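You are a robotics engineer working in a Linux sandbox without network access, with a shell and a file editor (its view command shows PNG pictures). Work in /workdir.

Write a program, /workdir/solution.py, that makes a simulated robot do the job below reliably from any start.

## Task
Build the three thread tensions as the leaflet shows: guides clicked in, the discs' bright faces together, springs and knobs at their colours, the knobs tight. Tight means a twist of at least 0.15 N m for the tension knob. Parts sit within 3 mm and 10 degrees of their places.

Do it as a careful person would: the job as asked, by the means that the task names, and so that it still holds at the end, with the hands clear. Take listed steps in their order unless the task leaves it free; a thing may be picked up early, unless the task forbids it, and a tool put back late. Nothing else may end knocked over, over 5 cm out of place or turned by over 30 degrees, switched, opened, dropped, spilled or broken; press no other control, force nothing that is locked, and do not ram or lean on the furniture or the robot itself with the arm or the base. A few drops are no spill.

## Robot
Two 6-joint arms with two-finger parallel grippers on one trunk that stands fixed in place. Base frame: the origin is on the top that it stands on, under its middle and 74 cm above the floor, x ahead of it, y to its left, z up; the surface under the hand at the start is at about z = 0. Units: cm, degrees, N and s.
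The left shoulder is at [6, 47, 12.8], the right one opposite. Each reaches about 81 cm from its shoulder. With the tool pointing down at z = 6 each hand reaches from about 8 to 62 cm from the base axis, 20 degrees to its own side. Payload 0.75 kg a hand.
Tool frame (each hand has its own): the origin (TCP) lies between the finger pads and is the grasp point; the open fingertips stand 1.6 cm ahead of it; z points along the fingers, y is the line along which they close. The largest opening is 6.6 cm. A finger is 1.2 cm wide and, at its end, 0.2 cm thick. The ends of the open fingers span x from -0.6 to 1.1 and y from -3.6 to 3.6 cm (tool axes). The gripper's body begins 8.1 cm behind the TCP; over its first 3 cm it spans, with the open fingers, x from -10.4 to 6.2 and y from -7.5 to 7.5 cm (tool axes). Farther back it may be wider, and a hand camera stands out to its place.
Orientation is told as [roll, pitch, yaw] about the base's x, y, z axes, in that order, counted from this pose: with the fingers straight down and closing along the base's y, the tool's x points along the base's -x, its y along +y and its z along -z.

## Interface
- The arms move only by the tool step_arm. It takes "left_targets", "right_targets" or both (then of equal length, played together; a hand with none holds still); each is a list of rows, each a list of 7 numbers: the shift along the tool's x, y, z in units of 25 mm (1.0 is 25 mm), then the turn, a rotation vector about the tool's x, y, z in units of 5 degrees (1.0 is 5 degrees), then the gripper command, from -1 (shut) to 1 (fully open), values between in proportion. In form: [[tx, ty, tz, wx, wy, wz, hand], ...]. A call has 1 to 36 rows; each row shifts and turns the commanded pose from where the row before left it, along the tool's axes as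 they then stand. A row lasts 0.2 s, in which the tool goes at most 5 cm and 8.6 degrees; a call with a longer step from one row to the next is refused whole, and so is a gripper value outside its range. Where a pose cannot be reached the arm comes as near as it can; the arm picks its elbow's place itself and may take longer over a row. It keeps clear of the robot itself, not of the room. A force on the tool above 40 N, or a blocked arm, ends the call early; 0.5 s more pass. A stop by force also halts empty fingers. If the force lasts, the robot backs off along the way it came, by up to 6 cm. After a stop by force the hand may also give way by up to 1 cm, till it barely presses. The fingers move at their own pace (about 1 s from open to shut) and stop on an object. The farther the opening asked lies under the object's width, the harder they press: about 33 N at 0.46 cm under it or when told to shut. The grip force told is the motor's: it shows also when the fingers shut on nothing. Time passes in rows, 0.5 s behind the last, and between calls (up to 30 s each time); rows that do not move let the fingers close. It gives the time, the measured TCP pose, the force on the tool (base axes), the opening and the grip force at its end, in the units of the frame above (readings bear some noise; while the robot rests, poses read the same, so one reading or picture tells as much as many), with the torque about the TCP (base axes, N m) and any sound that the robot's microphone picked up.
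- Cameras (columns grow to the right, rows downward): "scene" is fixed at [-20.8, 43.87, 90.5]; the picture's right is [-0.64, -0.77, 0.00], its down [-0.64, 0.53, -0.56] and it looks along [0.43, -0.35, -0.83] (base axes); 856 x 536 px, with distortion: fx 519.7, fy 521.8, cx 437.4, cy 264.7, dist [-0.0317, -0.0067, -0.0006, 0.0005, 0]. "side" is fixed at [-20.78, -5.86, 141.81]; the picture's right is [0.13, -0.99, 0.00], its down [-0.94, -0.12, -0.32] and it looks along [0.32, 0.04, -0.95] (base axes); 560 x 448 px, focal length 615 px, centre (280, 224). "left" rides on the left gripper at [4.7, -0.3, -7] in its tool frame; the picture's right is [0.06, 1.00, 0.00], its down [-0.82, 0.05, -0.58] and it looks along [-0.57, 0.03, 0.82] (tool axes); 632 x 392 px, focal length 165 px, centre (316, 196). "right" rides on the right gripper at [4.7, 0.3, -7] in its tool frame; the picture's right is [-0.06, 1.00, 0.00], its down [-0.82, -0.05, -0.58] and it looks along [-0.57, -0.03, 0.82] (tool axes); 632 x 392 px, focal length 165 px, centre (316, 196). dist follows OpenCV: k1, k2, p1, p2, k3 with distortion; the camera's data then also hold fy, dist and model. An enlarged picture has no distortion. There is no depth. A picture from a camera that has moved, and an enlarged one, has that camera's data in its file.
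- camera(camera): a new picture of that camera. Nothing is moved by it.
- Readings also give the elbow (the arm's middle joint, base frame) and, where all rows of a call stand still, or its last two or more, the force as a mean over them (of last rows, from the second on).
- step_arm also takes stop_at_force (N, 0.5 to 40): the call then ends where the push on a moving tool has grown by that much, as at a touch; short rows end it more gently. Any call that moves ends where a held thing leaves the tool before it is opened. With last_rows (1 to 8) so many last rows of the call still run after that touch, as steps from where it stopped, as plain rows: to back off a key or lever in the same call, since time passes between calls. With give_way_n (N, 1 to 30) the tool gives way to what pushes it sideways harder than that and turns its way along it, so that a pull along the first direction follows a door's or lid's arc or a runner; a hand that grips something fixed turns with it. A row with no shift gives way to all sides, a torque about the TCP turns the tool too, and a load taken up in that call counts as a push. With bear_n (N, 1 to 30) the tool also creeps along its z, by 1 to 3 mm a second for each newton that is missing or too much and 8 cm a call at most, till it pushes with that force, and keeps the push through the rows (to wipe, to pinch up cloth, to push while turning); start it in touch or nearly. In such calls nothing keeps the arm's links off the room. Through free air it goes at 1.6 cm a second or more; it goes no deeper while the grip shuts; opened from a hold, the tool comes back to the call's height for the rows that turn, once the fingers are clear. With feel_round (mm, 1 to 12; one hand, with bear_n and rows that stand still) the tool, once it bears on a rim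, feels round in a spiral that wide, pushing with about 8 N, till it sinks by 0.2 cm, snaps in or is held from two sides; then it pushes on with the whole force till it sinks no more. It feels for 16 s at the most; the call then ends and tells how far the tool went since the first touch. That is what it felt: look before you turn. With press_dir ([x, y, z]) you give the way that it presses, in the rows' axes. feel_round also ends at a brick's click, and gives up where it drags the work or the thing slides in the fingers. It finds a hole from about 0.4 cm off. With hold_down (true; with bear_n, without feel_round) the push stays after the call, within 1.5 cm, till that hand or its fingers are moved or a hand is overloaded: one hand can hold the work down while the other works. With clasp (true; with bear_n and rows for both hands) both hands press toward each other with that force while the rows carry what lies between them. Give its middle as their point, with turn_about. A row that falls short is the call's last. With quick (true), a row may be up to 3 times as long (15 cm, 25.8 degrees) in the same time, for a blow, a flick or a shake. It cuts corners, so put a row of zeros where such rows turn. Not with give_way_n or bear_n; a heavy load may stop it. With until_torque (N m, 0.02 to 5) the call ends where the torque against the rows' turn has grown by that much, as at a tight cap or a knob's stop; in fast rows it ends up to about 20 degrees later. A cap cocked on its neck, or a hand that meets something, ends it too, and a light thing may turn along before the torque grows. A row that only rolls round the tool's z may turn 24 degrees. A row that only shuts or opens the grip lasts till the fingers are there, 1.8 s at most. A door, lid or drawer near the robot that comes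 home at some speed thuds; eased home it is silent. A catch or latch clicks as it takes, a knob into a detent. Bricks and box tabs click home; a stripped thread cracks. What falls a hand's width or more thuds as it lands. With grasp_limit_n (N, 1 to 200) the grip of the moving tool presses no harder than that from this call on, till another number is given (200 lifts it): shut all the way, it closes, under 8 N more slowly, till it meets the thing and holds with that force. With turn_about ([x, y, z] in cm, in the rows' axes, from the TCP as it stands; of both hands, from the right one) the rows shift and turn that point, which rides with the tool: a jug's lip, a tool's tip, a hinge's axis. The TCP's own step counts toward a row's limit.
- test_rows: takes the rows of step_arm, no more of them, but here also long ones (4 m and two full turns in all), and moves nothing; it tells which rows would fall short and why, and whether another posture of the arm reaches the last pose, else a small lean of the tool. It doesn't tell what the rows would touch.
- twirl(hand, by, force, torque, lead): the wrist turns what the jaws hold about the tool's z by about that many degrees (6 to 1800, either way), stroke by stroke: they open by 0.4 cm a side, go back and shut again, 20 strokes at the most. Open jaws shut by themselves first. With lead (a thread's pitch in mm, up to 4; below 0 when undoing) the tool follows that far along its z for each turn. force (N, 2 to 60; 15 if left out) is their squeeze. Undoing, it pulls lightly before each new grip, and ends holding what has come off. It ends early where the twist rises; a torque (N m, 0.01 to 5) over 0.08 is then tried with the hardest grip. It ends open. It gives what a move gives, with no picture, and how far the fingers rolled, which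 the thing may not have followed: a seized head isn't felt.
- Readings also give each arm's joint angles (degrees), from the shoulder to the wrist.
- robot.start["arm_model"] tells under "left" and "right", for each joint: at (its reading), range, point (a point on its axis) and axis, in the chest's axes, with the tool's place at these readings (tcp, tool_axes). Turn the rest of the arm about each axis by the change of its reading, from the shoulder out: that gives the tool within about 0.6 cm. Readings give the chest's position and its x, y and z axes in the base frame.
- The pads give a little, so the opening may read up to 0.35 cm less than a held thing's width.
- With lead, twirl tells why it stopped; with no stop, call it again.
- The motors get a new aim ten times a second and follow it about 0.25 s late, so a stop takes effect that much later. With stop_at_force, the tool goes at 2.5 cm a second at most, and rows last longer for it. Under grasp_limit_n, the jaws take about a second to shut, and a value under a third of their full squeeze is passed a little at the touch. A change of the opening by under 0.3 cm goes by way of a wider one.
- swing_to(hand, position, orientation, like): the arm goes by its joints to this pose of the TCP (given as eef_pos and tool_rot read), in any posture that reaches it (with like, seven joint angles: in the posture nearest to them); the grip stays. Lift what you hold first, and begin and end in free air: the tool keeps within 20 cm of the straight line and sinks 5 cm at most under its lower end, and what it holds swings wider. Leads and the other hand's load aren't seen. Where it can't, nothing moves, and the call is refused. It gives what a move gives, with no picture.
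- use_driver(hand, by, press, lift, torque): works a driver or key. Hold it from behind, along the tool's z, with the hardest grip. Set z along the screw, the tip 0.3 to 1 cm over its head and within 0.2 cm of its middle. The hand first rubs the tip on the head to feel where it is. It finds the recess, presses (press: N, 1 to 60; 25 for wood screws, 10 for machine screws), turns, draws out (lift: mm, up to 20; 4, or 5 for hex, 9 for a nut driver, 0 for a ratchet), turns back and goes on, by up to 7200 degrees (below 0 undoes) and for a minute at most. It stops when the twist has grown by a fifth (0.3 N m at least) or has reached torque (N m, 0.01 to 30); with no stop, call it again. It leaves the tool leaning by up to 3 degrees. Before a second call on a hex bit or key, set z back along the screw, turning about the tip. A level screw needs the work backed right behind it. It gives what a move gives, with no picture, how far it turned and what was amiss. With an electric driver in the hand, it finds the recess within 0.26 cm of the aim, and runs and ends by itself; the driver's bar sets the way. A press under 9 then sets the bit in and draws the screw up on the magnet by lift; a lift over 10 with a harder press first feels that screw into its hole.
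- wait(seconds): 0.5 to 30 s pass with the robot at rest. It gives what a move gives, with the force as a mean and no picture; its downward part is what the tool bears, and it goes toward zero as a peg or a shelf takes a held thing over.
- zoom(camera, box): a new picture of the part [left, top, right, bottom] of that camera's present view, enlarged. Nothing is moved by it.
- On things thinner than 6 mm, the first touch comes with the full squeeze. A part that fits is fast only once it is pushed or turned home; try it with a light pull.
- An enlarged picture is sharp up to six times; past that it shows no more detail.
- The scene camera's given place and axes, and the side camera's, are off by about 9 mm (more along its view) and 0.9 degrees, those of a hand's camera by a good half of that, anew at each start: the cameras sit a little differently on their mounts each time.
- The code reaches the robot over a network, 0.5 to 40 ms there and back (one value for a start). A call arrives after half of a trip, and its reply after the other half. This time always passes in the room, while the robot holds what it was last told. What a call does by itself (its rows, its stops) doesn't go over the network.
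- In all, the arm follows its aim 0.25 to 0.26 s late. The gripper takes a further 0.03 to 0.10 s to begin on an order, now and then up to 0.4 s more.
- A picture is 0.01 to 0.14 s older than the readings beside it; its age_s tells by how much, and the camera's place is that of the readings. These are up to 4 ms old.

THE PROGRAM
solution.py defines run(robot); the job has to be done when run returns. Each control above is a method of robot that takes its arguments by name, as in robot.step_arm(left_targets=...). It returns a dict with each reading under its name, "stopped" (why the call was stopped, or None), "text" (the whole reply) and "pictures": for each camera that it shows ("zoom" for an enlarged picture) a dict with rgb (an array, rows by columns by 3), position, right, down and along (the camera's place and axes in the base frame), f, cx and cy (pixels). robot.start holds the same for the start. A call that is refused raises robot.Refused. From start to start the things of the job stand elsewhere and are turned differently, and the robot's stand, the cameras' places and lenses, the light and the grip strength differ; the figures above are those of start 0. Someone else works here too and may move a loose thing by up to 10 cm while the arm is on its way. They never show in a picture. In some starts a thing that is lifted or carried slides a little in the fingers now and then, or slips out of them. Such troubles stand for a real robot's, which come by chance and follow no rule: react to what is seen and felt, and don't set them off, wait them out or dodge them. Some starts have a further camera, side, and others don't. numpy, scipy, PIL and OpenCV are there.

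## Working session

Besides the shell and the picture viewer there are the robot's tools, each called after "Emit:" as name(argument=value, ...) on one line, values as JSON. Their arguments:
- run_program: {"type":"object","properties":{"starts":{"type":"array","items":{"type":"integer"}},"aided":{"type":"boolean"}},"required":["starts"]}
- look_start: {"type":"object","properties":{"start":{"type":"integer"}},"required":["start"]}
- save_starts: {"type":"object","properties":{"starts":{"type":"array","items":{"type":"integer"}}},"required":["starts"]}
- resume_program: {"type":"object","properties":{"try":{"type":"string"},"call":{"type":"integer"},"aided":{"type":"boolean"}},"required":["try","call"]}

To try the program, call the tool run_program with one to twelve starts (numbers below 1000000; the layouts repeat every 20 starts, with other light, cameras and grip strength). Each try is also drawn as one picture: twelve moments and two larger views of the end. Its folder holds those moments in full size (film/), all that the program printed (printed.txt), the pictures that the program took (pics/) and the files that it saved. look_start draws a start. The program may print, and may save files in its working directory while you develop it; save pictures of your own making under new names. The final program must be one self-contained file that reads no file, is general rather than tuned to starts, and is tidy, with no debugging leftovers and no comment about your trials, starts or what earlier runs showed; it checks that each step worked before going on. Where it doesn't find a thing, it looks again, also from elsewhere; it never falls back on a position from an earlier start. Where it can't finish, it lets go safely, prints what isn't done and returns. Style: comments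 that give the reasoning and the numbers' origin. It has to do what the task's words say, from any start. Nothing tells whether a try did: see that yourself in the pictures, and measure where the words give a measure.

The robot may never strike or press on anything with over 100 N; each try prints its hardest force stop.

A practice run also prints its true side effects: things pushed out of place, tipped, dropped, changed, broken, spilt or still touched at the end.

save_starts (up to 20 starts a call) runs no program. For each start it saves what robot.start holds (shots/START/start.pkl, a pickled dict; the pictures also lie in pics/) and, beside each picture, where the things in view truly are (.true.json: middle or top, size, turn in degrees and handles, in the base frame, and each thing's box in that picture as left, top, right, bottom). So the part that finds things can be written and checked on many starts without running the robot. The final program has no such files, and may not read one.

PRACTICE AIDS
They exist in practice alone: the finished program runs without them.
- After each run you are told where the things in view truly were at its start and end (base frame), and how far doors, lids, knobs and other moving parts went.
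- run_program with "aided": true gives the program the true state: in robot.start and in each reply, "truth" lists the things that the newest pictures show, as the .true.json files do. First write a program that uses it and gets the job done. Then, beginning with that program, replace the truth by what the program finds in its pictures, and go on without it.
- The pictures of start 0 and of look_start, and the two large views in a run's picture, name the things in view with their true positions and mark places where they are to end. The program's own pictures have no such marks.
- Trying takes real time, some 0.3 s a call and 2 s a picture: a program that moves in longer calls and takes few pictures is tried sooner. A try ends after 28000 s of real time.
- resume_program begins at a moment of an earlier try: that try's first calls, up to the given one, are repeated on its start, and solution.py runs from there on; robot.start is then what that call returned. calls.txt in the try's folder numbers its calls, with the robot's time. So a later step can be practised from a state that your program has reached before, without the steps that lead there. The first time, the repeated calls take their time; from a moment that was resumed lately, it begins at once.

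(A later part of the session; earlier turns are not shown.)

```bash
cd /workdir; cat dev/src/00_head.py dev/src/10_geom.py dev/src/20_view.py
```

```text
"""Builds the three thread tensions of the leaflet.

The order is the leaflet's: guides, discs bright face up, discs bright face down, spring
seats, springs, knobs.  The arms are read some degrees off and stick in their joints, so
nothing is done by the readings alone: each hand finds its own pose from the print on the
plate and the edges of the mat, measures every part before and after it grips it, and
looks at the result before it goes on.

Units are cm and radians.  Poses are 4x4 matrices in the board's frame: its origin lies on
the table under the middle post, x points to the leaflet, y to the yellow post and z up.
The sizes of the kit and of the fingers were measured in enlarged camera pictures.
"""
import contextlib
import copy
import functools
import itertools

import cv2
import numpy as np
from scipy.spatial.transform import Rotation

DEG = np.pi / 180
EX, EY, EZ = np.eye(3)

# ---------------------------------------------------------------------------- the kit
MAT_Z, MAT_X, MAT_Y = 1.3, (-7.8, 21.39), 30.6      # the blue mat: top, span, half width
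RIM = 0.4                                           # bare wood round the mat
PLATE_Z, PLATE_X, PLATE_Y = 3.97, (-4.2, 5.3), 10.8
PLATE = np.eye(4)                                   # it stands loose; this follows its pose
FOOT, FOOT_Z = 0.6, 2.6                             # the dark foot round the plate
LEAFLET_X = 21.5                                    # the leaflet stands right behind the mat
POST_Y = {"yellow": 7.0, "green": 0.0, "red": -7.0}
POST_TOP, BOSS_TOP, SLOT_X = 8.2, 4.3, 3.8
RING_RADII, LABEL_X, LABEL_HALF = (1.503, 1.884), (-3.487, -2.31), 2.984
COLUMNS = (16.0, 21.8, 27.6)                        # |y| of the places where parts are kept
HOLDER_X, HOLDER_HALF, HOLDER_TOP = -4.2, 1.05, 2.34
PEGS = {"disc": [(x, y) for x in (-3.7, 2.8) for y in COLUMNS],
        "seat": [(9.3, y) for y in COLUMNS], "spring": [(9.3, -y) for y in COLUMNS]}
PEG_Z = 2.1                                         # the height at which a peg holds its part
RGB = {"red": (195, 68, 66), "green": (76, 142, 88), "yellow": (220, 195, 80),
       "white": (226, 224, 214), "mat": (100, 118, 133), "wood": (195, 163, 112)}

# ---------------------------------------------------------------------------- the hand
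TIP_Z = 1.6                     # the fingers end this far ahead of the TCP
TIP_X = (-0.2, 0.82)            # their ends span this much of the tool's x
TIP_THICK = 0.15
FLARE = (0.14, 0.175, 0.49)     # per cm from its end a finger grows to -x, +x and outward
FULL_OPENING = 6.6


class Setback(Exception):
    """A step did not work out; the hand is safe and the step may be tried anew."""


# ============================================================================ geometry
def unit(v):
    return v / (np.linalg.norm(v, axis=-1, keepdims=True) + 1e-12)


def turn(rotvec):
    return cv2.Rodrigues(np.asarray(rotvec, float))[0]


def rotvec_of(R):
    return Rotation.from_matrix(R).as_rotvec()


def angle_between(a, b):
    return np.arccos(np.clip(unit(a) @ unit(b), -1, 1))


def angle_about(axis, a, b):
    """The signed angle from a to b, seen along a unit axis."""
    return np.arctan2(np.linalg.det([axis, a, b]), a @ b - (a @ axis) * (b @ axis))


def wrapped(angle):
    return (angle + np.pi) % (2 * np.pi) - np.pi


def swing(a, b):
    """The shortest rotation that takes direction a to direction b."""
    axis = np.cross(a, b)
    if np.linalg.norm(axis) < 1e-9:
        axis = np.cross(a, EX if abs(unit(a)[0]) < 0.9 else EY)
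    return turn(unit(axis) * angle_between(a, b))


def heading(angle):
    return np.stack([np.cos(angle), np.sin(angle), np.zeros_like(angle, float)], -1)


def pose(R=np.eye(3), p=(0, 0, 0)):
    T = np.eye(4)
    T[:3, :3], T[:3, 3] = R, p
    return T


def inverse(T):
    return pose(T[:3, :3].T, -T[:3, :3].T @ T[:3, 3])


def placed(T, points):
    return np.asarray(points, float) @ T[:3, :3].T + T[:3, 3]


def shifted(T, shift):
    return pose(T[:3, :3], T[:3, 3] + shift)


def raised(T, height):
    return pose(T[:3, :3], T[:3, 3] + height * EZ)


def nudged(T, step):
    """T shifted by step[:3] and turned by step[3:] about its own origin."""
    return pose(turn(step[3:]) @ T[:3, :3], T[:3, 3] + step[:3])


def gap(A, B):
    """The step with nudged(A, step) == B."""
    return np.r_[B[:3, 3] - A[:3, 3], rotvec_of(B[:3, :3] @ A[:3, :3].T)]


def lever(r):
    """Maps a step about one origin to the same motion about an origin r further on."""
    L = np.eye(6)
    L[:3, 3:] = np.cross(np.eye(3), r).T
    return L


def both(R):
    """Turns the shift and the rotation of a step into other axes."""
    return np.kron(np.eye(2), R)


def circle(radius, z, count=48):
    return radius * heading(np.arange(count) * 2 * np.pi / count) + z * EZ


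# ============================================================================ pictures
def camera_pose(picture):
    axes = np.array([picture["right"], picture["down"], picture["along"]]).T
    return pose(Rotation.from_matrix(axes).as_matrix(), picture["position"])


def chroma(rgb):
    """Red against green and yellow against blue; shade changes them little."""
    r, g, b = np.moveaxis(np.asarray(rgb, np.float32), -1, 0)
    return np.stack([r - g, (r + g) / 2 - b], -1) / (r + g + b + 15)[..., None]


def sample(image, pixels):
    """Interpolates an image at an (n, m, 2) array of pixels; zero outside."""
    pixels = np.clip(pixels, -9, 9999).astype(np.float32)
    return cv2.remap(image, pixels[..., 0], pixels[..., 1], cv2.INTER_LINEAR)


class View:
    """A picture of a hand camera, with the poses of the camera and the tool."""

    def __init__(self, picture, balance, camera, tool, opening):
        rgb = np.asarray(picture["rgb"])
        # A burnt-out white has lost its cast, so it must not be balanced.
        burnt = np.clip((rgb.min(2, keepdims=True) - 215.0) / 40, 0, 1)
        self.rgb = (rgb * (burnt + (1 - burnt) * balance)).astype(np.float32)
        self.layers = {}
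        self.f = picture["f"]
        self.centre = np.array([picture["cx"], picture["cy"]]) - 0.5
        self.size = np.array(self.rgb.shape[1::-1])
        self.camera, self.tool, self.opening = camera, tool, opening

    @property
    def eye(self):
        return self.camera[:3, 3]

    def depth(self, points):
        return (points - self.eye) @ self.camera[:3, 2]

    def scale(self, point):
        """Pixels per cm."""
        return self.f / max(self.depth(point), 3)

    def pixels(self, points):
        local = (points - self.eye) @ self.camera[:3, :3]
        return self.centre + self.f * local[..., :2] / np.maximum(local[..., 2:], 1e-3)

    def rays(self, pixels):
        flat = (np.asarray(pixels, float) - self.centre) / self.f
        return flat @ self.camera[:3, :2].T + self.camera[:3, 2]

    def on_level(self, pixels, z):
        rays = self.rays(pixels)
        return self.eye + rays * (z - self.eye[2]) / np.minimum(rays[..., 2:], -1e-3)

    def shows(self, points, margin=3):
        pixels = self.pixels(points)
        return ((pixels > margin) & (pixels < self.size - 1 - margin)).all(-1)

    def normals(self, points, along, outward):
        """Unit normals, in the picture, of edges in space."""
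        pixels = self.pixels(points)
        t = unit(self.pixels(points + 0.01 * along) - pixels)
        n = np.c_[-t[:, 1], t[:, 0]]
        side = ((self.pixels(points + 0.01 * outward) - pixels) * n).sum(1)
        return n * np.sign(side)[:, None]

    def slopes(self, points, normals):
        """Pixels that each point moves along its normal per cm that it moves in space."""
        flat = (self.pixels(points) - self.centre) / self.f
        local = np.c_[normals, -(normals * flat).sum(1)]
        return self.f / self.depth(points)[:, None] * local @ self.camera[:3, :3].T

    def profiles(self, points, normals, reach):
        steps = np.arange(-reach, reach + 1)[None, :, None]
        return sample(self.rgb, self.pixels(points)[:, None] + steps * normals[:, None])

    def edge_field(self, blur):
        """Each pixel's edge as a vector at twice its normal's angle, of length 1 if distinct."""
        if blur not in self.layers:
            logs = np.log(cv2.GaussianBlur(self.rgb, (0, 0), 0.8) + 20)
            gy, gx = np.gradient(logs, axis=(0, 1))
            tensor = np.dstack([(gx * gx - gy * gy).sum(2), 2 * (gx * gy).sum(2),
                                (gx * gx + gy * gy).sum(2)])
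            tensor = cv2.GaussianBlur(tensor, (0, 0), blur)
            self.layers[blur] = tensor[..., :2] / (tensor[..., 2:] + 0.025 ** 2)   # grain of wood
        return self.layers[blur]

    def mask(self, colour):
        """1 where the picture has a part's colour.  Chrome is grey, unlike mat and wood."""
        if colour not in self.layers:
            rgb = cv2.GaussianBlur(self.rgb, (0, 0), 0.8)
            (red, yellow), light = np.moveaxis(chroma(rgb), -1, 0), rgb.mean(2)
            dark = light < 0.5 * np.clip(np.percentile(light, 75), 110, 170)
            grey = (abs(yellow - 0.03) < 0.055) & (abs(red - yellow / 2) < 0.04) & ~dark
            masks = {"red": (red > 0.17) & (yellow < red),
                     "green": (red < -0.08) & (yellow > -0.015),
                     "yellow": yellow > np.interp(red, (0.025, 0.07, 0.2), (0.135, 0.21, 0.34)),
                     "dark": dark & (abs(yellow) < 0.1) & (abs(red) < 0.08),
                     # Wood and mat blend into a thin grey line where they meet.
                     "bright": cv2.morphologyEx(np.uint8(grey), cv2.MORPH_OPEN, np.ones((3, 3)))}
            self.layers.update({name: mask.astype(np.float32) for name, mask in masks.items()})
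        return self.layers[colour]

    def behind_fingers(self, points, margin=0.04):
        """Whether the line of sight to each point passes through one of the finger wedges."""
        back = inverse(self.tool)
        eye, points = placed(back, self.eye), placed(back, points)
        hidden = np.zeros(points.shape[:-1], bool)
        for side in (1, -1):
            faces = np.array([[0, 0, 1], [0, -side, 0], [-1, 0, FLARE[0]], [1, 0, FLARE[1]],
                              [0, side, FLARE[2]]])
            corner = np.array([[0, 0, TIP_Z], [0, side * self.opening / 2, 0],
                               [TIP_X[0], 0, TIP_Z], [TIP_X[1], 0, TIP_Z],
                               [0, side * (self.opening / 2 + TIP_THICK), TIP_Z]])
            room = (faces * (corner - eye)).sum(1) + margin
            rate = (points - eye) @ faces.T + 1e-9
            enter = np.where(rate < 0, room / rate, 0).max(-1)
            leave = np.minimum(np.where(rate > 0, room / rate, 1).min(-1), 1)
            hidden |= enter < leave
        return hidden


def crossing(profiles, merit, half):
    """Where each profile passes from one colour to the other, at its place of best merit.

    Returns which profiles have such a place, and its distance from their middle in pixels.
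    """
    reach = merit.shape[1] // 2
    merit = merit * (1 - 0.5 * (np.arange(-reach, reach + 1) / (reach + 1)) ** 2)
    best, rows = merit.argmax(1), np.arange(len(merit))
    piece = profiles[rows[:, None], best[:, None] + np.arange(2 * half + 1)]
    span = piece[:, :1] - piece[:, -1:]
    inner = ((piece - piece[:, -1:]) * span).sum(2) / ((span * span).sum(2) + 1e-6)
    return merit[rows, best] > 0, best - reach - half + inner.clip(-0.2, 1.2).sum(1) - 0.5


def steepness(profiles, half):
    end = profiles.shape[1] - half
    return np.linalg.norm(profiles[:, half + 1:end + 1] - profiles[:, half - 1:end - 1], axis=2)


def straight_edge(a, b, outward, count, margin):
    a, b = np.array(a, float), np.array(b, float)
    return [np.r_[a + (b - a) * t, unit(b - a), outward]
            for t in np.linspace(margin, 1 - margin, count)]


def board_edges():
    """Rows of point, direction, outward direction, inner chroma and outer chroma."""
    rows = []

    def add(edge, inner, outer):
        rows.extend(np.r_[e, chroma(RGB[inner]), chroma(RGB[outer])] for e in edge)

    def add_box(xs, ys, z, counts, margins, inner, outer):
        for x, y, side in zip(xs, ys, (-1, 1)):
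            add(straight_edge((x, ys[0], z), (x, ys[1], z), side * EX, counts[0], margins[0])
                + straight_edge((xs[0], y, z), (xs[1], y, z), side * EY, counts[1], margins[1]),
                inner, outer)

    ends = np.array([-1, 1])
    for colour, y in POST_Y.items():
        for radius, side in zip(RING_RADII, ends):
            add([np.r_[radius * e + (0, y, PLATE_Z), np.cross(EZ, e), side * e]
                 for e in circle(1, 0, 24)], colour, "white")
        add_box(LABEL_X, y + LABEL_HALF * ends, PLATE_Z, (14, 4), (0.03, 0.2), colour, "white")
    add_box(MAT_X, MAT_Y * ends, MAT_Z, (60, 30), (0.02, 0.03), "mat", "wood")
    for y in COLUMNS:
        add_box(HOLDER_X + HOLDER_HALF * ends, HOLDER_HALF * ends - y, HOLDER_TOP, (4, 4),
                (0.22, 0.22), "wood", "mat")
    return np.array(rows)


BOARD_EDGES = board_edges()
PRINTED = BOARD_EDGES[:, 2] == PLATE_Z


def board_marks(view, reach, which=slice(None)):
    """Points on the board's colour edges, their normals and where the picture has them."""
    edges = BOARD_EDGES.copy()
    edges[PRINTED, :3] = placed(PLATE, edges[PRINTED, :3])
    edges[PRINTED, 3:9] = edges[PRINTED, 3:9] @ both(PLATE[:3, :3]).T
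    edges = edges[which][view.shows(edges[which, :3])]
    if not len(edges):
        return edges[:, :3], edges[:, :2], edges[:, 0]
    points, inner, outer = edges[:, :3], edges[:, None, 9:11], edges[:, None, 11:13]
    # Where the camera sees a holder's side, wood meets blue at the foot of that side.
    facing = ((view.eye - points) * edges[:, 6:9]).sum(1) > 0
    points[(points[:, 2] == HOLDER_TOP) & facing, 2] = MAT_Z
    normals = view.normals(points, edges[:, 3:6], edges[:, 6:9])
    half = 2 if view.f < 200 else 3         # a printed ring is 4 pixels wide unenlarged
    profiles = view.profiles(points, normals, reach + half)
    before, after = profiles[:, :-2 * half], profiles[:, 2 * half:]
    misfit = ((chroma(before) - inner) ** 2 + (chroma(after) - outer) ** 2).sum(2)
    fits = (misfit < 0.3 * ((inner - outer) ** 2).sum(2))
    fits &= np.minimum(before.max(2), after.max(2)) > 60        # darker ones are fingers
    found, offsets = crossing(profiles, fits * (steepness(profiles, half) - 8), half)
    return points[found], normals[found], offsets[found]


def finger_marks(view, reach):
    """As board_marks, for the outline of the two dark fingertips, in the tool's frame."""
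    edges = []
    for side in (1, -1):
        far, near = (np.array([x, side * view.opening / 2, TIP_Z]) for x in TIP_X)
        back = near + side * TIP_THICK * EY
        edges += straight_edge(near, far, EZ - side * EY, 10, 0.15)
        edges += straight_edge(far, far + (-2 * FLARE[0], 0, -2), -side * EY, 10, 0.08)
        edges += straight_edge(back, back + (2 * FLARE[1], 2 * side * FLARE[2], -2), EX, 10, 0.08)
    edges = np.array(edges)
    points, half = edges[:, :3], 3
    normals = view.normals(points, edges[:, 3:6], edges[:, 6:9])
    profiles = view.profiles(points, normals, reach + half)
    light = profiles.max(2)
    fits = light[:, 2 * half:] > 1.5 * light[:, :-2 * half] + 10
    found, offsets = crossing(profiles, fits * steepness(profiles, half), half)
    found &= view.shows(points, 8)
    return points[found], normals[found], offsets[found]


def locate_camera(view, marks, doubt, least):
    """Moves view.camera till the marks lie on their edges; doubt is its covariance so far.

    Returns the information matrix of the fit, or None (and leaves the camera where it was)
    unless at least `least` marks, and most of those found, agree to a pixel.
    """
    start, stiffness = view.camera, np.linalg.inv(doubt)
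    # Three standard deviations in pixels, for things some 12 cm away.
    spread = np.sqrt(doubt.diagonal())
    reach = int(np.clip(3 * view.f * (spread[:3].max() / 12 + spread[3:].max()), 6, 60))
    while True:
        points, normals, offsets = marks(view, reach)
        if len(points) < least:
            break
        seen = view.pixels(points) + offsets[:, None] * normals
        for _ in range(5):
            miss = ((view.pixels(points) - seen) * normals).sum(1)
            slopes = view.slopes(points, normals)
            J = np.c_[-slopes, np.cross(slopes, points - view.eye)]
            weight = 3 / (1 + (miss / max(0.5, reach / 6)) ** 2)    # an edge is good to 0.6 px
            information = J.T @ (J * weight[:, None])
            pull = J.T @ (weight * miss) + stiffness @ gap(start, view.camera)
            view.camera = nudged(view.camera, -np.linalg.solve(information + stiffness, pull))
        if reach == 3:
            if (abs(miss) < 1.2).sum() >= max(least, 0.7 * len(miss)):
                return information
            break
        reach = max(3, int(reach * 0.6))
    view.camera = start
    return None


def plate_pose(view, guess):
    """The plate's pose on the mat, given a guess that is good to a cm; None if it is not there."""
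    if guess is None:
        return None
    view = copy.copy(view)
    locate_camera(view, functools.partial(board_marks, which=~PRINTED),
                  np.diag(np.repeat([0.1, 0.3 * DEG], 3)) ** 2, 30)
    by_mat, view.camera = view.camera, PLATE @ inverse(guess) @ view.camera
    sliding = np.diag([0.25, 0.25, 1e-4, 1e-5, 1e-5, 0.9 * DEG]) ** 2
    if locate_camera(view, functools.partial(board_marks, which=PRINTED), sliding, 50) is None:
        return None
    return by_mat @ inverse(view.camera) @ PLATE


def level_grid(half, cell, z):
    ticks = np.arange(-half, half + cell / 2, cell)
    return np.stack(np.meshgrid(ticks, ticks, [z], indexing="ij"), -1)[:, :, 0]


def white_balance(picture):
    """Gains that undo a camera's cast: the bluest of the table is the mat, of known colour."""
    rgb = cv2.GaussianBlur(np.asarray(picture["rgb"], np.float32), (0, 0), 1.5)
    rgb = rgb[:len(rgb) * 2 // 5].reshape(-1, 3)            # the rest shows the fingers
    rgb = rgb[(rgb.max(1) > 70) & (rgb.max(1) < 240)]
    yellow = chroma(rgb)[:, 1]
    gains = RGB["mat"] / np.median(rgb[yellow < np.percentile(yellow, 5) + 0.03], axis=0)
    return gains / gains.prod() ** (1 / 3)


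def spot_board(view):
    """A rough pose of the board in the view's frame, or None: a white plate on a blue mat."""
    grid = level_grid(60, 0.5, PLATE_Z) + view.eye * (1, 1, 0)
    plan = sample(cv2.GaussianBlur(view.rgb, (0, 0), 0.7), view.pixels(grid))
    blue = (chroma(plan)[..., 1] < -0.035) & (plan.max(2) > 50)
    if not blue.any():
        return None
    light = (plan.max(2) > 1.1 * np.median(plan[blue][:, 2])) & ~blue
    white = light & (chroma(plan)[..., 1] < 0.08)
    plan = np.dstack([blue, (light * 1.0 + white) / 2]).astype(np.float32)
    patch = level_grid(15, 0.5, 0)
    best, found = 1.5, None                 # 2 is a perfect match; the plate gets about 1.85
    for yaw in np.arange(-88, 90, 4) * DEG:                     # its print faces the robot
        x, y, _ = np.moveaxis(patch @ turn(yaw * EZ), -1, 0)
        outside = np.max([PLATE_X[0] - x, x - PLATE_X[1], abs(y) - PLATE_Y], 0)
        drawn = np.dstack([(outside > 1.5) & (outside < 3), outside < 0]).astype(np.float32)
        match = cv2.matchTemplate(plan, drawn / drawn.sum((0, 1)), cv2.TM_CCORR)
        i, j = np.unravel_index(match.argmax(), match.shape)
        if match[i, j] > best:
            middle = grid[i + len(patch) // 2, j + len(patch) // 2]
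            best, found = match[i, j], pose(turn(yaw * EZ), middle * (1, 1, 0))
    return found
```

Emit:
run_program(starts=[100,101,102,103,104,105,106,107,108,109,110,111], aided=true)

```text
start 100: the program ran to its end; ended at 1479 s after 689 calls; force stops 0; side effects: none; picture: runs/021_start100/film.png
truly, at the start (base frame, cm): tension disc middle [16.5, 26.5, 2.3], turned -90.0 degrees; tension disc middle [23.0, 26.5, 2.3], turned -90.0 degrees; spring seat middle [29.5, 26.5, 2.5], turned -90.0 degrees; tension spring middle [29.5, -11.3, 2.9], turned -90.0 degrees; tension disc middle [16.5, 32.3, 2.3], turned -90.0 degrees; tension disc middle [23.0, 32.3, 2.3], turned -90.0 degrees; spring seat middle [29.5, 32.3, 2.5], turned -90.0 degrees; tension spring middle [29.5, -17.1, 2.9], turned -90.0 degrees; tension disc middle [16.5, 38.1, 2.3], turned -90.0 degrees; tension disc middle [23.0, 38.1, 2.3], turned -90.0 degrees; spring seat middle [29.5, 38.1, 2.5], turned -90.0 degrees; tension spring middle [29.5, -5.5, 2.9], turned -90.0 degrees; tension knob middle [21.9, -19.0, 2.4], turned -153.0 degrees; thread guide middle [7.3, -9.4, 1.5], turned -102.0 degrees; tension knob middle [22.5, -5.5, 2.4], turned -90.0 degrees; thread guide middle [19.1, -14.6, 2.8], turned -72.0 degrees
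truly, at the end (base frame, cm): tension disc middle [20.2, 17.4, 4.4], turned -58.0 degrees; tension disc middle [20.2, 17.4, 4.7], turned -130.0 degrees; spring seat middle [20.2, 17.4, 5.3], turned -108.0 degrees; tension spring middle [20.2, 17.5, 6.4], turned -94.0 degrees; tension disc middle [20.2, 10.4, 4.4], turned -73.0 degrees; tension disc middle [20.2, 10.4, 4.7], turned -121.0 degrees; spring seat middle [20.2, 10.4, 5.3], turned -121.0 degrees; tension spring middle [20.1, 10.3, 6.4], turned -5.0 degrees; tension disc middle [20.2, 3.4, 4.4], turned 171.0 degrees; tension disc middle [20.2, 3.4, 4.7], turned -81.0 degrees; spring seat middle [20.2, 3.4, 5.3], turned -126.0 degrees; tension spring middle [20.1, 3.4, 6.4], turned -80.0 degrees; tension knob middle [20.2, 17.4, 8.3], turned -64.0 degrees; thread guide middle [24.0, 17.4, 4.5], turned -90.0 degrees; tension knob middle [20.2, 10.4, 8.3], turned 3.0 degrees; thread guide middle [24.0, 10.4, 4.5], turned -90.0 degrees

start 101: the program ran to its end; ended at 1349 s after 662 calls; force stops 0; side effects: none; picture: runs/021_start101/film.png
truly, at the start (base frame, cm): tension disc middle [21.5, 11.5, 2.3], turned -90.0 degrees; tension disc middle [28.0, 11.5, 2.3], turned -90.0 degrees; spring seat middle [34.5, 11.5, 2.5], turned -90.0 degrees; tension spring middle [34.5, -26.3, 2.9], turned -90.0 degrees; tension disc middle [21.5, 17.3, 2.3], turned -90.0 degrees; tension disc middle [28.0, 17.3, 2.3], turned -90.0 degrees; spring seat middle [34.5, 17.3, 2.5], turned -90.0 degrees; tension spring middle [34.5, -32.1, 2.9], turned -90.0 degrees; tension disc middle [21.5, 23.1, 2.3], turned -90.0 degrees; tension disc middle [28.0, 23.1, 2.3], turned -90.0 degrees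; spring seat middle [34.5, 23.1, 2.5], turned -90.0 degrees; tension spring middle [34.5, -20.5, 2.9], turned -90.0 degrees; tension knob middle [27.3, -36.7, 1.8], turned -119.0 degrees; thread guide middle [15.1, -18.3, 1.5], turned 165.0 degrees; tension knob middle [27.5, -20.5, 2.4], turned -90.0 degrees; thread guide middle [23.3, -23.9, 2.8], turned -112.0 degrees
truly, at the end (base frame, cm): tension disc middle [25.2, 2.5, 4.4], turned -121.0 degrees; tension disc middle [25.2, 2.5, 4.7], turned -73.0 degrees; spring seat middle [25.2, 2.5, 5.3], turned -85.0 degrees; tension spring middle [25.1, 2.6, 6.4], turned -89.0 degrees; tension disc middle [25.2, -4.5, 4.4], turned -92.0 degrees; tension disc middle [25.2, -4.5, 4.7], turned -103.0 degrees; spring seat middle [25.2, -4.5, 5.3], turned -111.0 degrees; tension spring middle [25.1, -4.4, 6.4], turned -43.0 degrees; tension disc middle [25.2, -11.5, 4.4], turned -147.0 degrees; tension disc middle [25.2, -11.5, 4.7], turned -118.0 degrees; spring seat middle [25.2, -11.5, 5.3], turned 145.0 degrees; tension spring middle [25.1, -11.5, 6.4], turned -58.0 degrees; tension knob middle [25.2, 2.5, 8.3], turned 152.0 degrees; thread guide middle [29.0, 2.5, 4.5], turned 90.0 degrees; tension knob middle [25.2, -4.5, 8.3], turned 15.0 degrees; thread guide middle [29.0, -4.5, 4.5], turned -90.0 degrees

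start 102: the program ran to its end; ended at 1351 s after 679 calls; force stops 0; side effects: none; picture: runs/021_start102/film.png
truly, at the start (base frame, cm): tension disc middle [26.5, 11.5, 2.3], turned -90.0 degrees; tension disc middle [33.0, 11.5, 2.3], turned -90.0 degrees; spring seat middle [39.5, 11.5, 2.5], turned -90.0 degrees; tension spring middle [39.5, -26.3, 2.9], turned -90.0 degrees; tension disc middle [26.5, 17.3, 2.3], turned -90.0 degrees; tension disc middle [33.0, 17.3, 2.3], turned -90.0 degrees; spring seat middle [39.5, 17.3, 2.5], turned -90.0 degrees; tension spring middle [39.5, -32.1, 2.9], turned -90.0 degrees; tension disc middle [26.5, 23.1, 2.3], turned -90.0 degrees; tension disc middle [33.0, 23.1, 2.3], turned -90.0 degrees; spring seat middle [39.5, 23.1, 2.5], turned -90.0 degrees; tension spring middle [39.5, -20.5, 2.9], turned -90.0 degrees; tension knob middle [30.6, -39.1, 1.1], turned -24.0 degrees; thread guide middle [26.0, -20.5, 2.9], turned -90.0 degrees; tension knob middle [32.5, -20.5, 2.4], turned -90.0 degrees; thread guide middle [22.5, -28.4, 2.8], turned 175.0 degrees
truly, at the end (base frame, cm): tension disc middle [30.2, 2.5, 4.4], turned -61.0 degrees; tension disc middle [30.2, 2.5, 4.7], turned -125.0 degrees; spring seat middle [30.2, 2.5, 5.3], turned -77.0 degrees; tension spring middle [30.1, 2.6, 6.4], turned -60.0 degrees; tension disc middle [30.1, -4.5, 4.4], turned -107.0 degrees; tension disc middle [30.1, -4.5, 4.7], turned -173.0 degrees; spring seat middle [30.1, -4.4, 5.3], turned -116.0 degrees; tension spring middle [30.0, -4.4, 6.4], turned -47.0 degrees; tension disc middle [30.0, -11.5, 4.4], turned -119.0 degrees; tension disc middle [30.0, -11.5, 4.7], turned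 -130.0 degrees; spring seat middle [30.0, -11.4, 5.3], turned -130.0 degrees; tension spring middle [30.1, -11.4, 6.4], turned -63.0 degrees; tension knob middle [30.2, 2.5, 8.3], turned -112.0 degrees; thread guide middle [33.8, -11.5, 4.5], turned -91.0 degrees; tension knob middle [30.1, -4.5, 8.3], turned -54.0 degrees; thread guide middle [34.0, 2.5, 4.5], turned 93.0 degrees

start 103: the program ran to its end; ended at 1434 s after 708 calls; force stops 0; side effects: none; picture: runs/021_start103/film.png
truly, at the start (base frame, cm): tension disc middle [21.5, 16.5, 2.3], turned -90.0 degrees; tension disc middle [28.0, 16.5, 2.3], turned -90.0 degrees; spring seat middle [34.5, 16.5, 2.5], turned -90.0 degrees; tension spring middle [34.5, -21.3, 2.9], turned -90.0 degrees; tension disc middle [21.5, 22.3, 2.3], turned -90.0 degrees; tension disc middle [28.0, 22.3, 2.3], turned -90.0 degrees; spring seat middle [34.5, 22.3, 2.5], turned -90.0 degrees; tension spring middle [34.5, -27.1, 2.9], turned -90.0 degrees; tension disc middle [21.5, 28.1, 2.3], turned -90.0 degrees; tension disc middle [28.0, 28.1, 2.3], turned -90.0 degrees; spring seat middle [34.5, 28.1, 2.5], turned -90.0 degrees; tension spring middle [34.5, -15.5, 2.9], turned -90.0 degrees; tension knob middle [24.9, -32.7, 1.5], turned -5.0 degrees; thread guide middle [13.4, -9.6, 1.5], turned -53.0 degrees; tension knob middle [27.5, -15.5, 2.4], turned -90.0 degrees; thread guide middle [17.3, -24.1, 2.8], turned 58.0 degrees
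truly, at the end (base frame, cm): tension disc middle [25.2, 7.6, 4.4], turned -62.0 degrees; tension disc middle [25.2, 7.6, 4.7], turned -90.0 degrees; spring seat middle [25.2, 7.6, 5.3], turned -90.0 degrees; tension spring middle [25.1, 7.6, 6.4], turned -62.0 degrees; tension disc middle [25.2, 0.6, 4.4], turned -93.0 degrees; tension disc middle [25.2, 0.5, 4.7], turned -108.0 degrees; spring seat middle [25.2, 0.6, 5.3], turned -120.0 degrees; tension spring middle [25.1, 0.5, 6.4], turned -63.0 degrees; tension disc middle [25.2, -6.5, 4.4], turned -115.0 degrees; tension disc middle [25.2, -6.4, 4.7], turned -145.0 degrees; spring seat middle [25.2, -6.4, 5.3], turned -118.0 degrees; tension spring middle [25.2, -6.4, 6.4], turned -68.0 degrees; tension knob middle [25.2, 7.5, 8.3], turned -92.0 degrees; thread guide middle [29.0, 7.5, 4.5], turned -90.0 degrees; tension knob middle [25.2, 0.5, 8.3], turned 19.0 degrees; thread guide middle [29.0, 0.5, 4.5], turned -90.0 degrees

start 104: the program ran to its end; ended at 28 s after 17 calls; force stops 0; side effects: none; picture: runs/021_start104/film.png
truly, at the start (base frame, cm): tension disc middle [26.5, 6.5, 2.3], turned -90.0 degrees; tension disc middle [33.0, 6.5, 2.3], turned -90.0 degrees; spring seat middle [39.5, 6.5, 2.5], turned -90.0 degrees; tension spring middle [39.5, -31.3, 2.9], turned -90.0 degrees; tension disc middle [26.5, 12.3, 2.3], turned -90.0 degrees; tension disc middle [33.0, 12.3, 2.3], turned -90.0 degrees; spring seat middle [39.5, 12.3, 2.5], turned -90.0 degrees; tension spring middle [39.5, -37.1, 2.9], turned -90.0 degrees; tension disc middle [26.5, 18.1, 2.3], turned -90.0 degrees; tension disc middle [33.0, 18.1, 2.3], turned -90.0 degrees; spring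 seat middle [39.5, 18.1, 2.5], turned -90.0 degrees; tension spring middle [39.5, -25.5, 2.9], turned -90.0 degrees; tension knob middle [28.6, -42.9, 1.1], turned -138.0 degrees; thread guide middle [22.2, -19.6, 2.8], turned -161.0 degrees; tension knob middle [29.6, -25.3, 2.4], turned 63.0 degrees; thread guide middle [16.6, -29.2, 1.5], turned 3.0 degrees
truly, at the end (base frame, cm): tension disc middle [26.5, 6.5, 2.3], turned -90.0 degrees; tension disc middle [33.0, 6.5, 2.3], turned -90.0 degrees; spring seat middle [39.5, 6.5, 2.5], turned -90.0 degrees; tension spring middle [39.5, -31.3, 2.9], turned -90.0 degrees; tension disc middle [26.5, 12.3, 2.3], turned -90.0 degrees; tension disc middle [33.0, 12.3, 2.3], turned -90.0 degrees; spring seat middle [39.5, 12.3, 2.5], turned -90.0 degrees; tension spring middle [39.5, -37.1, 2.9], turned -90.0 degrees; tension disc middle [26.5, 18.1, 2.3], turned -90.0 degrees; tension disc middle [33.0, 18.1, 2.3], turned -90.0 degrees; spring seat middle [39.5, 18.1, 2.5], turned -90.0 degrees; tension spring middle [39.5, -25.5, 2.9], turned -90.0 degrees; tension knob middle [28.6, -42.9, 1.1], turned -138.0 degrees; thread guide middle [22.2, -19.6, 2.8], turned -161.0 degrees; tension knob middle [29.6, -25.3, 2.4], turned 63.0 degrees; thread guide middle [16.6, -29.2, 1.5], turned 3.0 degrees

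start 105: the program ran to its end; ended at 1340 s after 630 calls; force stops 0; side effects: none; picture: runs/021_start105/film.png
truly, at the start (base frame, cm): tension disc middle [16.5, 6.5, 2.3], turned -90.0 degrees; tension disc middle [23.0, 6.5, 2.3], turned -90.0 degrees; spring seat middle [29.5, 6.5, 2.5], turned -90.0 degrees; tension spring middle [29.5, -31.3, 2.9], turned -90.0 degrees; tension disc middle [16.5, 12.3, 2.3], turned -90.0 degrees; tension disc middle [23.0, 12.3, 2.3], turned -90.0 degrees; spring seat middle [29.5, 12.3, 2.5], turned -90.0 degrees; tension spring middle [29.5, -37.1, 2.9], turned -90.0 degrees; tension disc middle [16.5, 18.1, 2.3], turned -90.0 degrees; tension disc middle [23.0, 18.1, 2.3], turned -90.0 degrees; spring seat middle [29.5, 18.1, 2.5], turned -90.0 degrees; tension spring middle [29.5, -25.5, 2.9], turned -90.0 degrees; tension knob middle [23.9, -44.0, 1.1], turned 162.0 degrees; thread guide middle [7.3, -26.1, 1.5], turned -107.0 degrees; tension knob middle [22.5, -25.5, 2.4], turned -90.0 degrees; thread guide middle [12.2, -30.1, 2.8], turned -164.0 degrees
truly, at the end (base frame, cm): tension disc middle [20.2, -2.6, 4.4], turned -45.0 degrees; tension disc middle [20.2, -2.6, 4.7], turned -56.0 degrees; spring seat middle [20.2, -2.6, 5.3], turned -57.0 degrees; tension spring middle [20.1, -2.4, 6.4], turned -75.0 degrees; tension disc middle [20.2, -9.6, 4.4], turned -122.0 degrees; tension disc middle [20.2, -9.6, 4.7], turned -80.0 degrees; spring seat middle [20.2, -9.6, 5.3], turned -127.0 degrees; tension spring middle [20.2, -9.5, 6.4], turned -30.0 degrees; tension disc middle [20.2, -16.5, 4.4], turned -121.0 degrees; tension disc middle [20.2, -16.5, 4.7], turned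 -121.0 degrees; spring seat middle [20.2, -16.5, 5.3], turned -126.0 degrees; tension spring middle [20.1, -16.6, 6.4], turned -59.0 degrees; tension knob middle [20.2, -2.6, 8.3], turned -53.0 degrees; thread guide middle [24.0, -2.6, 4.5], turned -90.0 degrees; tension knob middle [20.2, -9.6, 8.3], turned 12.0 degrees; thread guide middle [24.0, -9.6, 4.5], turned -89.0 degrees

start 106: the program ran to its end; ended at 1391 s after 706 calls; force stops 0; side effects: none; picture: runs/021_start106/film.png
truly, at the start (base frame, cm): tension disc middle [16.5, 16.5, 2.3], turned -90.0 degrees; tension disc middle [23.0, 16.5, 2.3], turned -90.0 degrees; spring seat middle [29.5, 16.5, 2.5], turned -90.0 degrees; tension spring middle [29.5, -21.3, 2.9], turned -90.0 degrees; tension disc middle [16.5, 22.3, 2.3], turned -90.0 degrees; tension disc middle [23.0, 22.3, 2.3], turned -90.0 degrees; spring seat middle [29.5, 22.3, 2.5], turned -90.0 degrees; tension spring middle [29.5, -27.1, 2.9], turned -90.0 degrees; tension disc middle [16.5, 28.1, 2.3], turned -90.0 degrees; tension disc middle [23.0, 28.1, 2.3], turned -90.0 degrees; spring seat middle [29.5, 28.1, 2.5], turned -90.0 degrees; tension spring middle [29.5, -15.5, 2.9], turned -90.0 degrees; tension knob middle [27.6, -35.5, 1.1], turned -114.0 degrees; thread guide middle [16.0, -15.5, 2.9], turned -90.0 degrees; tension knob middle [22.5, -15.5, 2.4], turned -90.0 degrees; thread guide middle [18.8, -17.3, 2.8], turned 153.0 degrees
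truly, at the end (base frame, cm): tension disc middle [20.2, 7.5, 4.4], turned -59.0 degrees; tension disc middle [20.1, 7.5, 4.7], turned -84.0 degrees; spring seat middle [20.2, 7.5, 5.3], turned -76.0 degrees; tension spring middle [20.1, 7.4, 6.4], turned -61.0 degrees; tension disc middle [20.2, 0.5, 4.4], turned -92.0 degrees; tension disc middle [20.2, 0.5, 4.7], turned -99.0 degrees; spring seat middle [20.1, 0.5, 5.3], turned -110.0 degrees; tension spring middle [20.2, 0.5, 6.4], turned -56.0 degrees; tension disc middle [20.2, -6.5, 4.4], turned -107.0 degrees; tension disc middle [20.2, -6.5, 4.7], turned -133.0 degrees; spring seat middle [20.2, -6.5, 5.3], turned -130.0 degrees; tension spring middle [20.2, -6.4, 6.4], turned -72.0 degrees; tension knob middle [20.2, 7.5, 8.3], turned -65.0 degrees; thread guide middle [24.0, -6.5, 4.5], turned -90.0 degrees; tension knob middle [20.2, 0.5, 8.3], turned 93.0 degrees; thread guide middle [24.0, 7.5, 4.5], turned 93.0 degrees

start 107: the program ran to its end; ended at 1428 s after 694 calls; force stops 0; side effects: none; picture: runs/021_start107/film.png
truly, at the start (base frame, cm): tension disc middle [16.5, 21.5, 2.3], turned -90.0 degrees; tension disc middle [23.0, 21.5, 2.3], turned -90.0 degrees; spring seat middle [29.5, 21.5, 2.5], turned -90.0 degrees; tension spring middle [29.5, -16.3, 2.9], turned -90.0 degrees; tension disc middle [16.5, 27.3, 2.3], turned -90.0 degrees; tension disc middle [23.0, 27.3, 2.3], turned -90.0 degrees; spring seat middle [29.5, 27.3, 2.5], turned -90.0 degrees; tension spring middle [29.5, -22.1, 2.9], turned -90.0 degrees; tension disc middle [16.5, 33.1, 2.3], turned -90.0 degrees; tension disc middle [23.0, 33.1, 2.3], turned -90.0 degrees;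 spring seat middle [29.5, 33.1, 2.5], turned -90.0 degrees; tension spring middle [29.5, -10.5, 2.9], turned -90.0 degrees; tension knob middle [23.9, -29.6, 1.1], turned 2.0 degrees; thread guide middle [10.7, -12.4, 1.5], turned -169.0 degrees; tension knob middle [19.9, -9.8, 2.4], turned 97.0 degrees; thread guide middle [9.9, -19.4, 1.5], turned 148.0 degrees
truly, at the end (base frame, cm): tension disc middle [20.2, 12.5, 4.4], turned -59.0 degrees; tension disc middle [20.2, 5.5, 4.7], turned -112.0 degrees; spring seat middle [20.2, 12.4, 5.3], turned -122.0 degrees; tension spring middle [20.1, 12.4, 6.4], turned -77.0 degrees; tension disc middle [20.2, 5.5, 4.4], turned -92.0 degrees; tension disc middle [20.2, -1.5, 4.7], turned -125.0 degrees; spring seat middle [20.2, 5.5, 5.3], turned -117.0 degrees; tension spring middle [20.2, 5.6, 6.4], turned -58.0 degrees; tension disc middle [20.2, -1.5, 4.4], turned -60.0 degrees; tension disc middle [20.2, 12.5, 4.7], turned -149.0 degrees; spring seat middle [20.2, -1.5, 5.3], turned -138.0 degrees; tension spring middle [20.1, -1.5, 6.4], turned -68.0 degrees; tension knob middle [20.2, 12.5, 8.3], turned 70.0 degrees; thread guide middle [24.0, 12.5, 4.5], turned -91.0 degrees; tension knob middle [20.2, 5.5, 8.3], turned -170.0 degrees; thread guide middle [24.0, 5.5, 4.5], turned 90.0 degrees

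start 108: the program ran to its end; ended at 1306 s after 650 calls; force stops 0; side effects: none; picture: runs/021_start108/film.png
truly, at the start (base frame, cm): tension disc middle [21.5, 16.5, 2.3], turned -90.0 degrees; tension disc middle [28.0, 16.5, 2.3], turned -90.0 degrees; spring seat middle [34.5, 16.5, 2.5], turned -90.0 degrees; tension spring middle [34.5, -21.3, 2.9], turned -90.0 degrees; tension disc middle [21.5, 22.3, 2.3], turned -90.0 degrees; tension disc middle [28.0, 22.3, 2.3], turned -90.0 degrees; spring seat middle [34.5, 22.3, 2.5], turned -90.0 degrees; tension spring middle [34.5, -27.1, 2.9], turned -90.0 degrees; tension disc middle [21.5, 28.1, 2.3], turned -90.0 degrees; tension disc middle [28.0, 28.1, 2.3], turned -90.0 degrees; spring seat middle [34.5, 28.1, 2.5], turned -90.0 degrees; tension spring middle [34.5, -15.5, 2.9], turned -90.0 degrees; tension knob middle [32.2, -32.1, 1.1], turned -171.0 degrees; thread guide middle [15.7, -16.6, 1.5], turned -40.0 degrees; tension knob middle [27.5, -15.5, 2.4], turned -90.0 degrees; thread guide middle [15.6, -21.6, 1.5], turned 46.0 degrees
truly, at the end (base frame, cm): tension disc middle [25.2, 7.5, 4.4], turned -59.0 degrees; tension disc middle [25.2, 7.5, 4.7], turned -83.0 degrees; spring seat middle [25.2, 7.5, 5.3], turned -77.0 degrees; tension spring middle [25.1, 7.4, 6.4], turned -57.0 degrees; tension disc middle [25.2, 0.5, 4.4], turned -92.0 degrees; tension disc middle [25.2, 0.5, 4.7], turned -111.0 degrees; spring seat middle [25.1, 0.5, 5.3], turned -118.0 degrees; tension spring middle [25.1, 0.6, 6.4], turned -51.0 degrees; tension disc middle [25.1, -6.5, 4.4], turned -121.0 degrees; tension disc middle [25.1, -6.5, 4.7], turned -121.0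 degrees; spring seat middle [25.1, -6.5, 5.3], turned -128.0 degrees; tension spring middle [25.0, -6.5, 6.4], turned -73.0 degrees; tension knob middle [25.2, 7.5, 8.3], turned -63.0 degrees; thread guide middle [29.0, 7.5, 4.5], turned -91.0 degrees; tension knob middle [25.2, 0.5, 8.3], turned 20.0 degrees; thread guide middle [29.0, 0.5, 4.5], turned -91.0 degrees

start 109: the program ran to its end; ended at 1442 s after 699 calls; force stops 0; side effects: none; picture: runs/021_start109/film.png
truly, at the start (base frame, cm): tension disc middle [11.5, 16.5, 2.3], turned -90.0 degrees; tension disc middle [18.0, 16.5, 2.3], turned -90.0 degrees; spring seat middle [24.5, 16.5, 2.5], turned -90.0 degrees; tension spring middle [24.5, -21.3, 2.9], turned -90.0 degrees; tension disc middle [11.5, 22.3, 2.3], turned -90.0 degrees; tension disc middle [18.0, 22.3, 2.3], turned -90.0 degrees; spring seat middle [24.5, 22.3, 2.5], turned -90.0 degrees; tension spring middle [24.5, -27.1, 2.9], turned -90.0 degrees; tension disc middle [11.5, 28.1, 2.3], turned -90.0 degrees; tension disc middle [18.0, 28.1, 2.3], turned -90.0 degrees; spring seat middle [24.5, 28.1, 2.5], turned -90.0 degrees; tension spring middle [24.5, -15.5, 2.9], turned -90.0 degrees; tension knob middle [15.0, -31.9, 1.7], turned 155.0 degrees; thread guide middle [2.7, -12.3, 1.5], turned -89.0 degrees; tension knob middle [16.8, -16.6, 2.4], turned 6.0 degrees; thread guide middle [8.3, -23.5, 2.8], turned 107.0 degrees
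truly, at the end (base frame, cm): tension disc middle [15.2, 7.5, 4.4], turned -45.0 degrees; tension disc middle [15.2, 7.5, 4.7], turned -160.0 degrees; spring seat middle [15.2, 7.5, 5.3], turned -62.0 degrees; tension spring middle [15.2, 7.4, 6.4], turned -62.0 degrees; tension disc middle [15.2, 0.5, 4.4], turned -73.0 degrees; tension disc middle [15.2, 0.5, 4.7], turned -95.0 degrees; spring seat middle [15.2, 0.5, 5.3], turned -106.0 degrees; tension spring middle [15.3, 0.6, 6.4], turned -5.0 degrees; tension disc middle [15.2, -6.5, 4.4], turned -59.0 degrees; tension disc middle [15.2, -6.5, 4.7], turned -82.0 degrees; spring seat middle [15.2, -6.5, 5.3], turned -100.0 degrees; tension spring middle [15.3, -6.4, 6.4], turned -52.0 degrees; tension knob middle [15.2, 7.5, 8.3], turned 70.0 degrees; thread guide middle [19.0, 7.5, 4.5], turned -90.0 degrees; tension knob middle [15.2, 0.5, 8.3], turned 40.0 degrees; thread guide middle [19.0, 0.5, 4.5], turned 89.0 degrees

start 110: the program ran to its end; ended at 1418 s after 690 calls; force stops 0; side effects: none; picture: runs/021_start110/film.png
truly, at the start (base frame, cm): tension disc middle [21.5, 26.5, 2.3], turned -90.0 degrees; tension disc middle [28.0, 26.5, 2.3], turned -90.0 degrees; spring seat middle [34.5, 26.5, 2.5], turned -90.0 degrees; tension spring middle [34.5, -11.3, 2.9], turned -90.0 degrees; tension disc middle [21.5, 32.3, 2.3], turned -90.0 degrees; tension disc middle [28.0, 32.3, 2.3], turned -90.0 degrees; spring seat middle [34.5, 32.3, 2.5], turned -90.0 degrees; tension spring middle [34.5, -17.1, 2.9], turned -90.0 degrees; tension disc middle [21.5, 38.1, 2.3], turned -90.0 degrees; tension disc middle [28.0, 38.1, 2.3], turned -90.0 degrees; spring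 seat middle [34.5, 38.1, 2.5], turned -90.0 degrees; tension spring middle [34.5, -5.5, 2.9], turned -90.0 degrees; tension knob middle [27.4, -19.4, 2.4], turned -26.0 degrees; thread guide middle [17.3, -0.5, 2.8], turned 50.0 degrees; tension knob middle [24.5, -5.8, 2.4], turned -79.0 degrees; thread guide middle [15.2, -11.8, 1.5], turned -62.0 degrees
truly, at the end (base frame, cm): tension disc middle [25.2, 17.4, 4.4], turned -59.0 degrees; tension disc middle [25.2, 17.4, 4.7], turned -112.0 degrees; spring seat middle [25.2, 17.4, 5.3], turned -113.0 degrees; tension spring middle [25.2, 17.4, 6.4], turned -88.0 degrees; tension disc middle [25.3, 10.4, 4.4], turned -90.0 degrees; tension disc middle [25.2, 10.4, 4.7], turned -125.0 degrees; spring seat middle [25.2, 10.4, 5.3], turned -130.0 degrees; tension spring middle [25.2, 10.5, 6.4], turned -23.0 degrees; tension disc middle [25.2, 3.4, 4.4], turned -88.0 degrees; tension disc middle [25.2, 3.4, 4.7], turned -122.0 degrees; spring seat middle [25.2, 3.5, 5.3], turned -126.0 degrees; tension spring middle [25.3, 3.5, 6.4], turned -83.0 degrees; tension knob middle [25.2, 17.4, 8.3], turned 9.0 degrees; thread guide middle [29.0, 17.4, 4.5], turned 90.0 degrees; tension knob middle [25.3, 10.4, 8.3], turned 19.0 degrees; thread guide middle [29.1, 10.4, 4.5], turned -89.0 degrees

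start 111: the program ran to its end; ended at 1478 s after 730 calls; force stops 0; side effects: none; picture: runs/021_start111/film.png
truly, at the start (base frame, cm): tension disc middle [11.5, 21.5, 2.3], turned -90.0 degrees; tension disc middle [18.0, 21.5, 2.3], turned -90.0 degrees; spring seat middle [24.5, 21.5, 2.5], turned -90.0 degrees; tension spring middle [24.5, -16.3, 2.9], turned -90.0 degrees; tension disc middle [11.5, 27.3, 2.3], turned -90.0 degrees; tension disc middle [18.0, 27.3, 2.3], turned -90.0 degrees; spring seat middle [24.5, 27.3, 2.5], turned -90.0 degrees; tension spring middle [24.5, -22.1, 2.9], turned -90.0 degrees; tension disc middle [11.5, 33.1, 2.3], turned -90.0 degrees; tension disc middle [18.0, 33.1, 2.3], turned -90.0 degrees; spring seat middle [24.5, 33.1, 2.5], turned -90.0 degrees; tension spring middle [24.5, -10.5, 2.9], turned -90.0 degrees; tension knob middle [19.3, -25.1, 2.4], turned 82.0 degrees; thread guide middle [3.7, -12.2, 1.5], turned -1.0 degrees; tension knob middle [17.5, -10.5, 2.4], turned -90.0 degrees; thread guide middle [3.7, -13.7, 0.4], turned 120.0 degrees
truly, at the end (base frame, cm): tension disc middle [15.2, 12.4, 4.4], turned -19.0 degrees; tension disc middle [15.2, 12.5, 4.7], turned -79.0 degrees; spring seat middle [15.2, 12.5, 5.3], turned -75.0 degrees; tension spring middle [15.1, 12.4, 6.4], turned -58.0 degrees; tension disc middle [15.2, 5.5, 4.4], turned -73.0 degrees; tension disc middle [15.2, 5.5, 4.7], turned -80.0 degrees; spring seat middle [15.2, 5.5, 5.3], turned -118.0 degrees; tension spring middle [15.2, 5.4, 6.4], turned -68.0 degrees; tension disc middle [15.2, -1.6, 4.4], turned -39.0 degrees; tension disc middle [15.2, -1.6, 4.7], turned -80.0 degrees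; spring seat middle [15.2, -1.5, 5.3], turned -119.0 degrees; tension spring middle [15.2, -1.5, 6.4], turned -47.0 degrees; tension knob middle [15.2, 12.5, 8.3], turned 127.0 degrees; thread guide middle [19.0, 12.5, 4.5], turned -90.0 degrees; tension knob middle [15.2, 5.5, 8.3], turned 19.0 degrees; thread guide middle [19.0, -1.5, 4.5], turned -89.0 degrees
```

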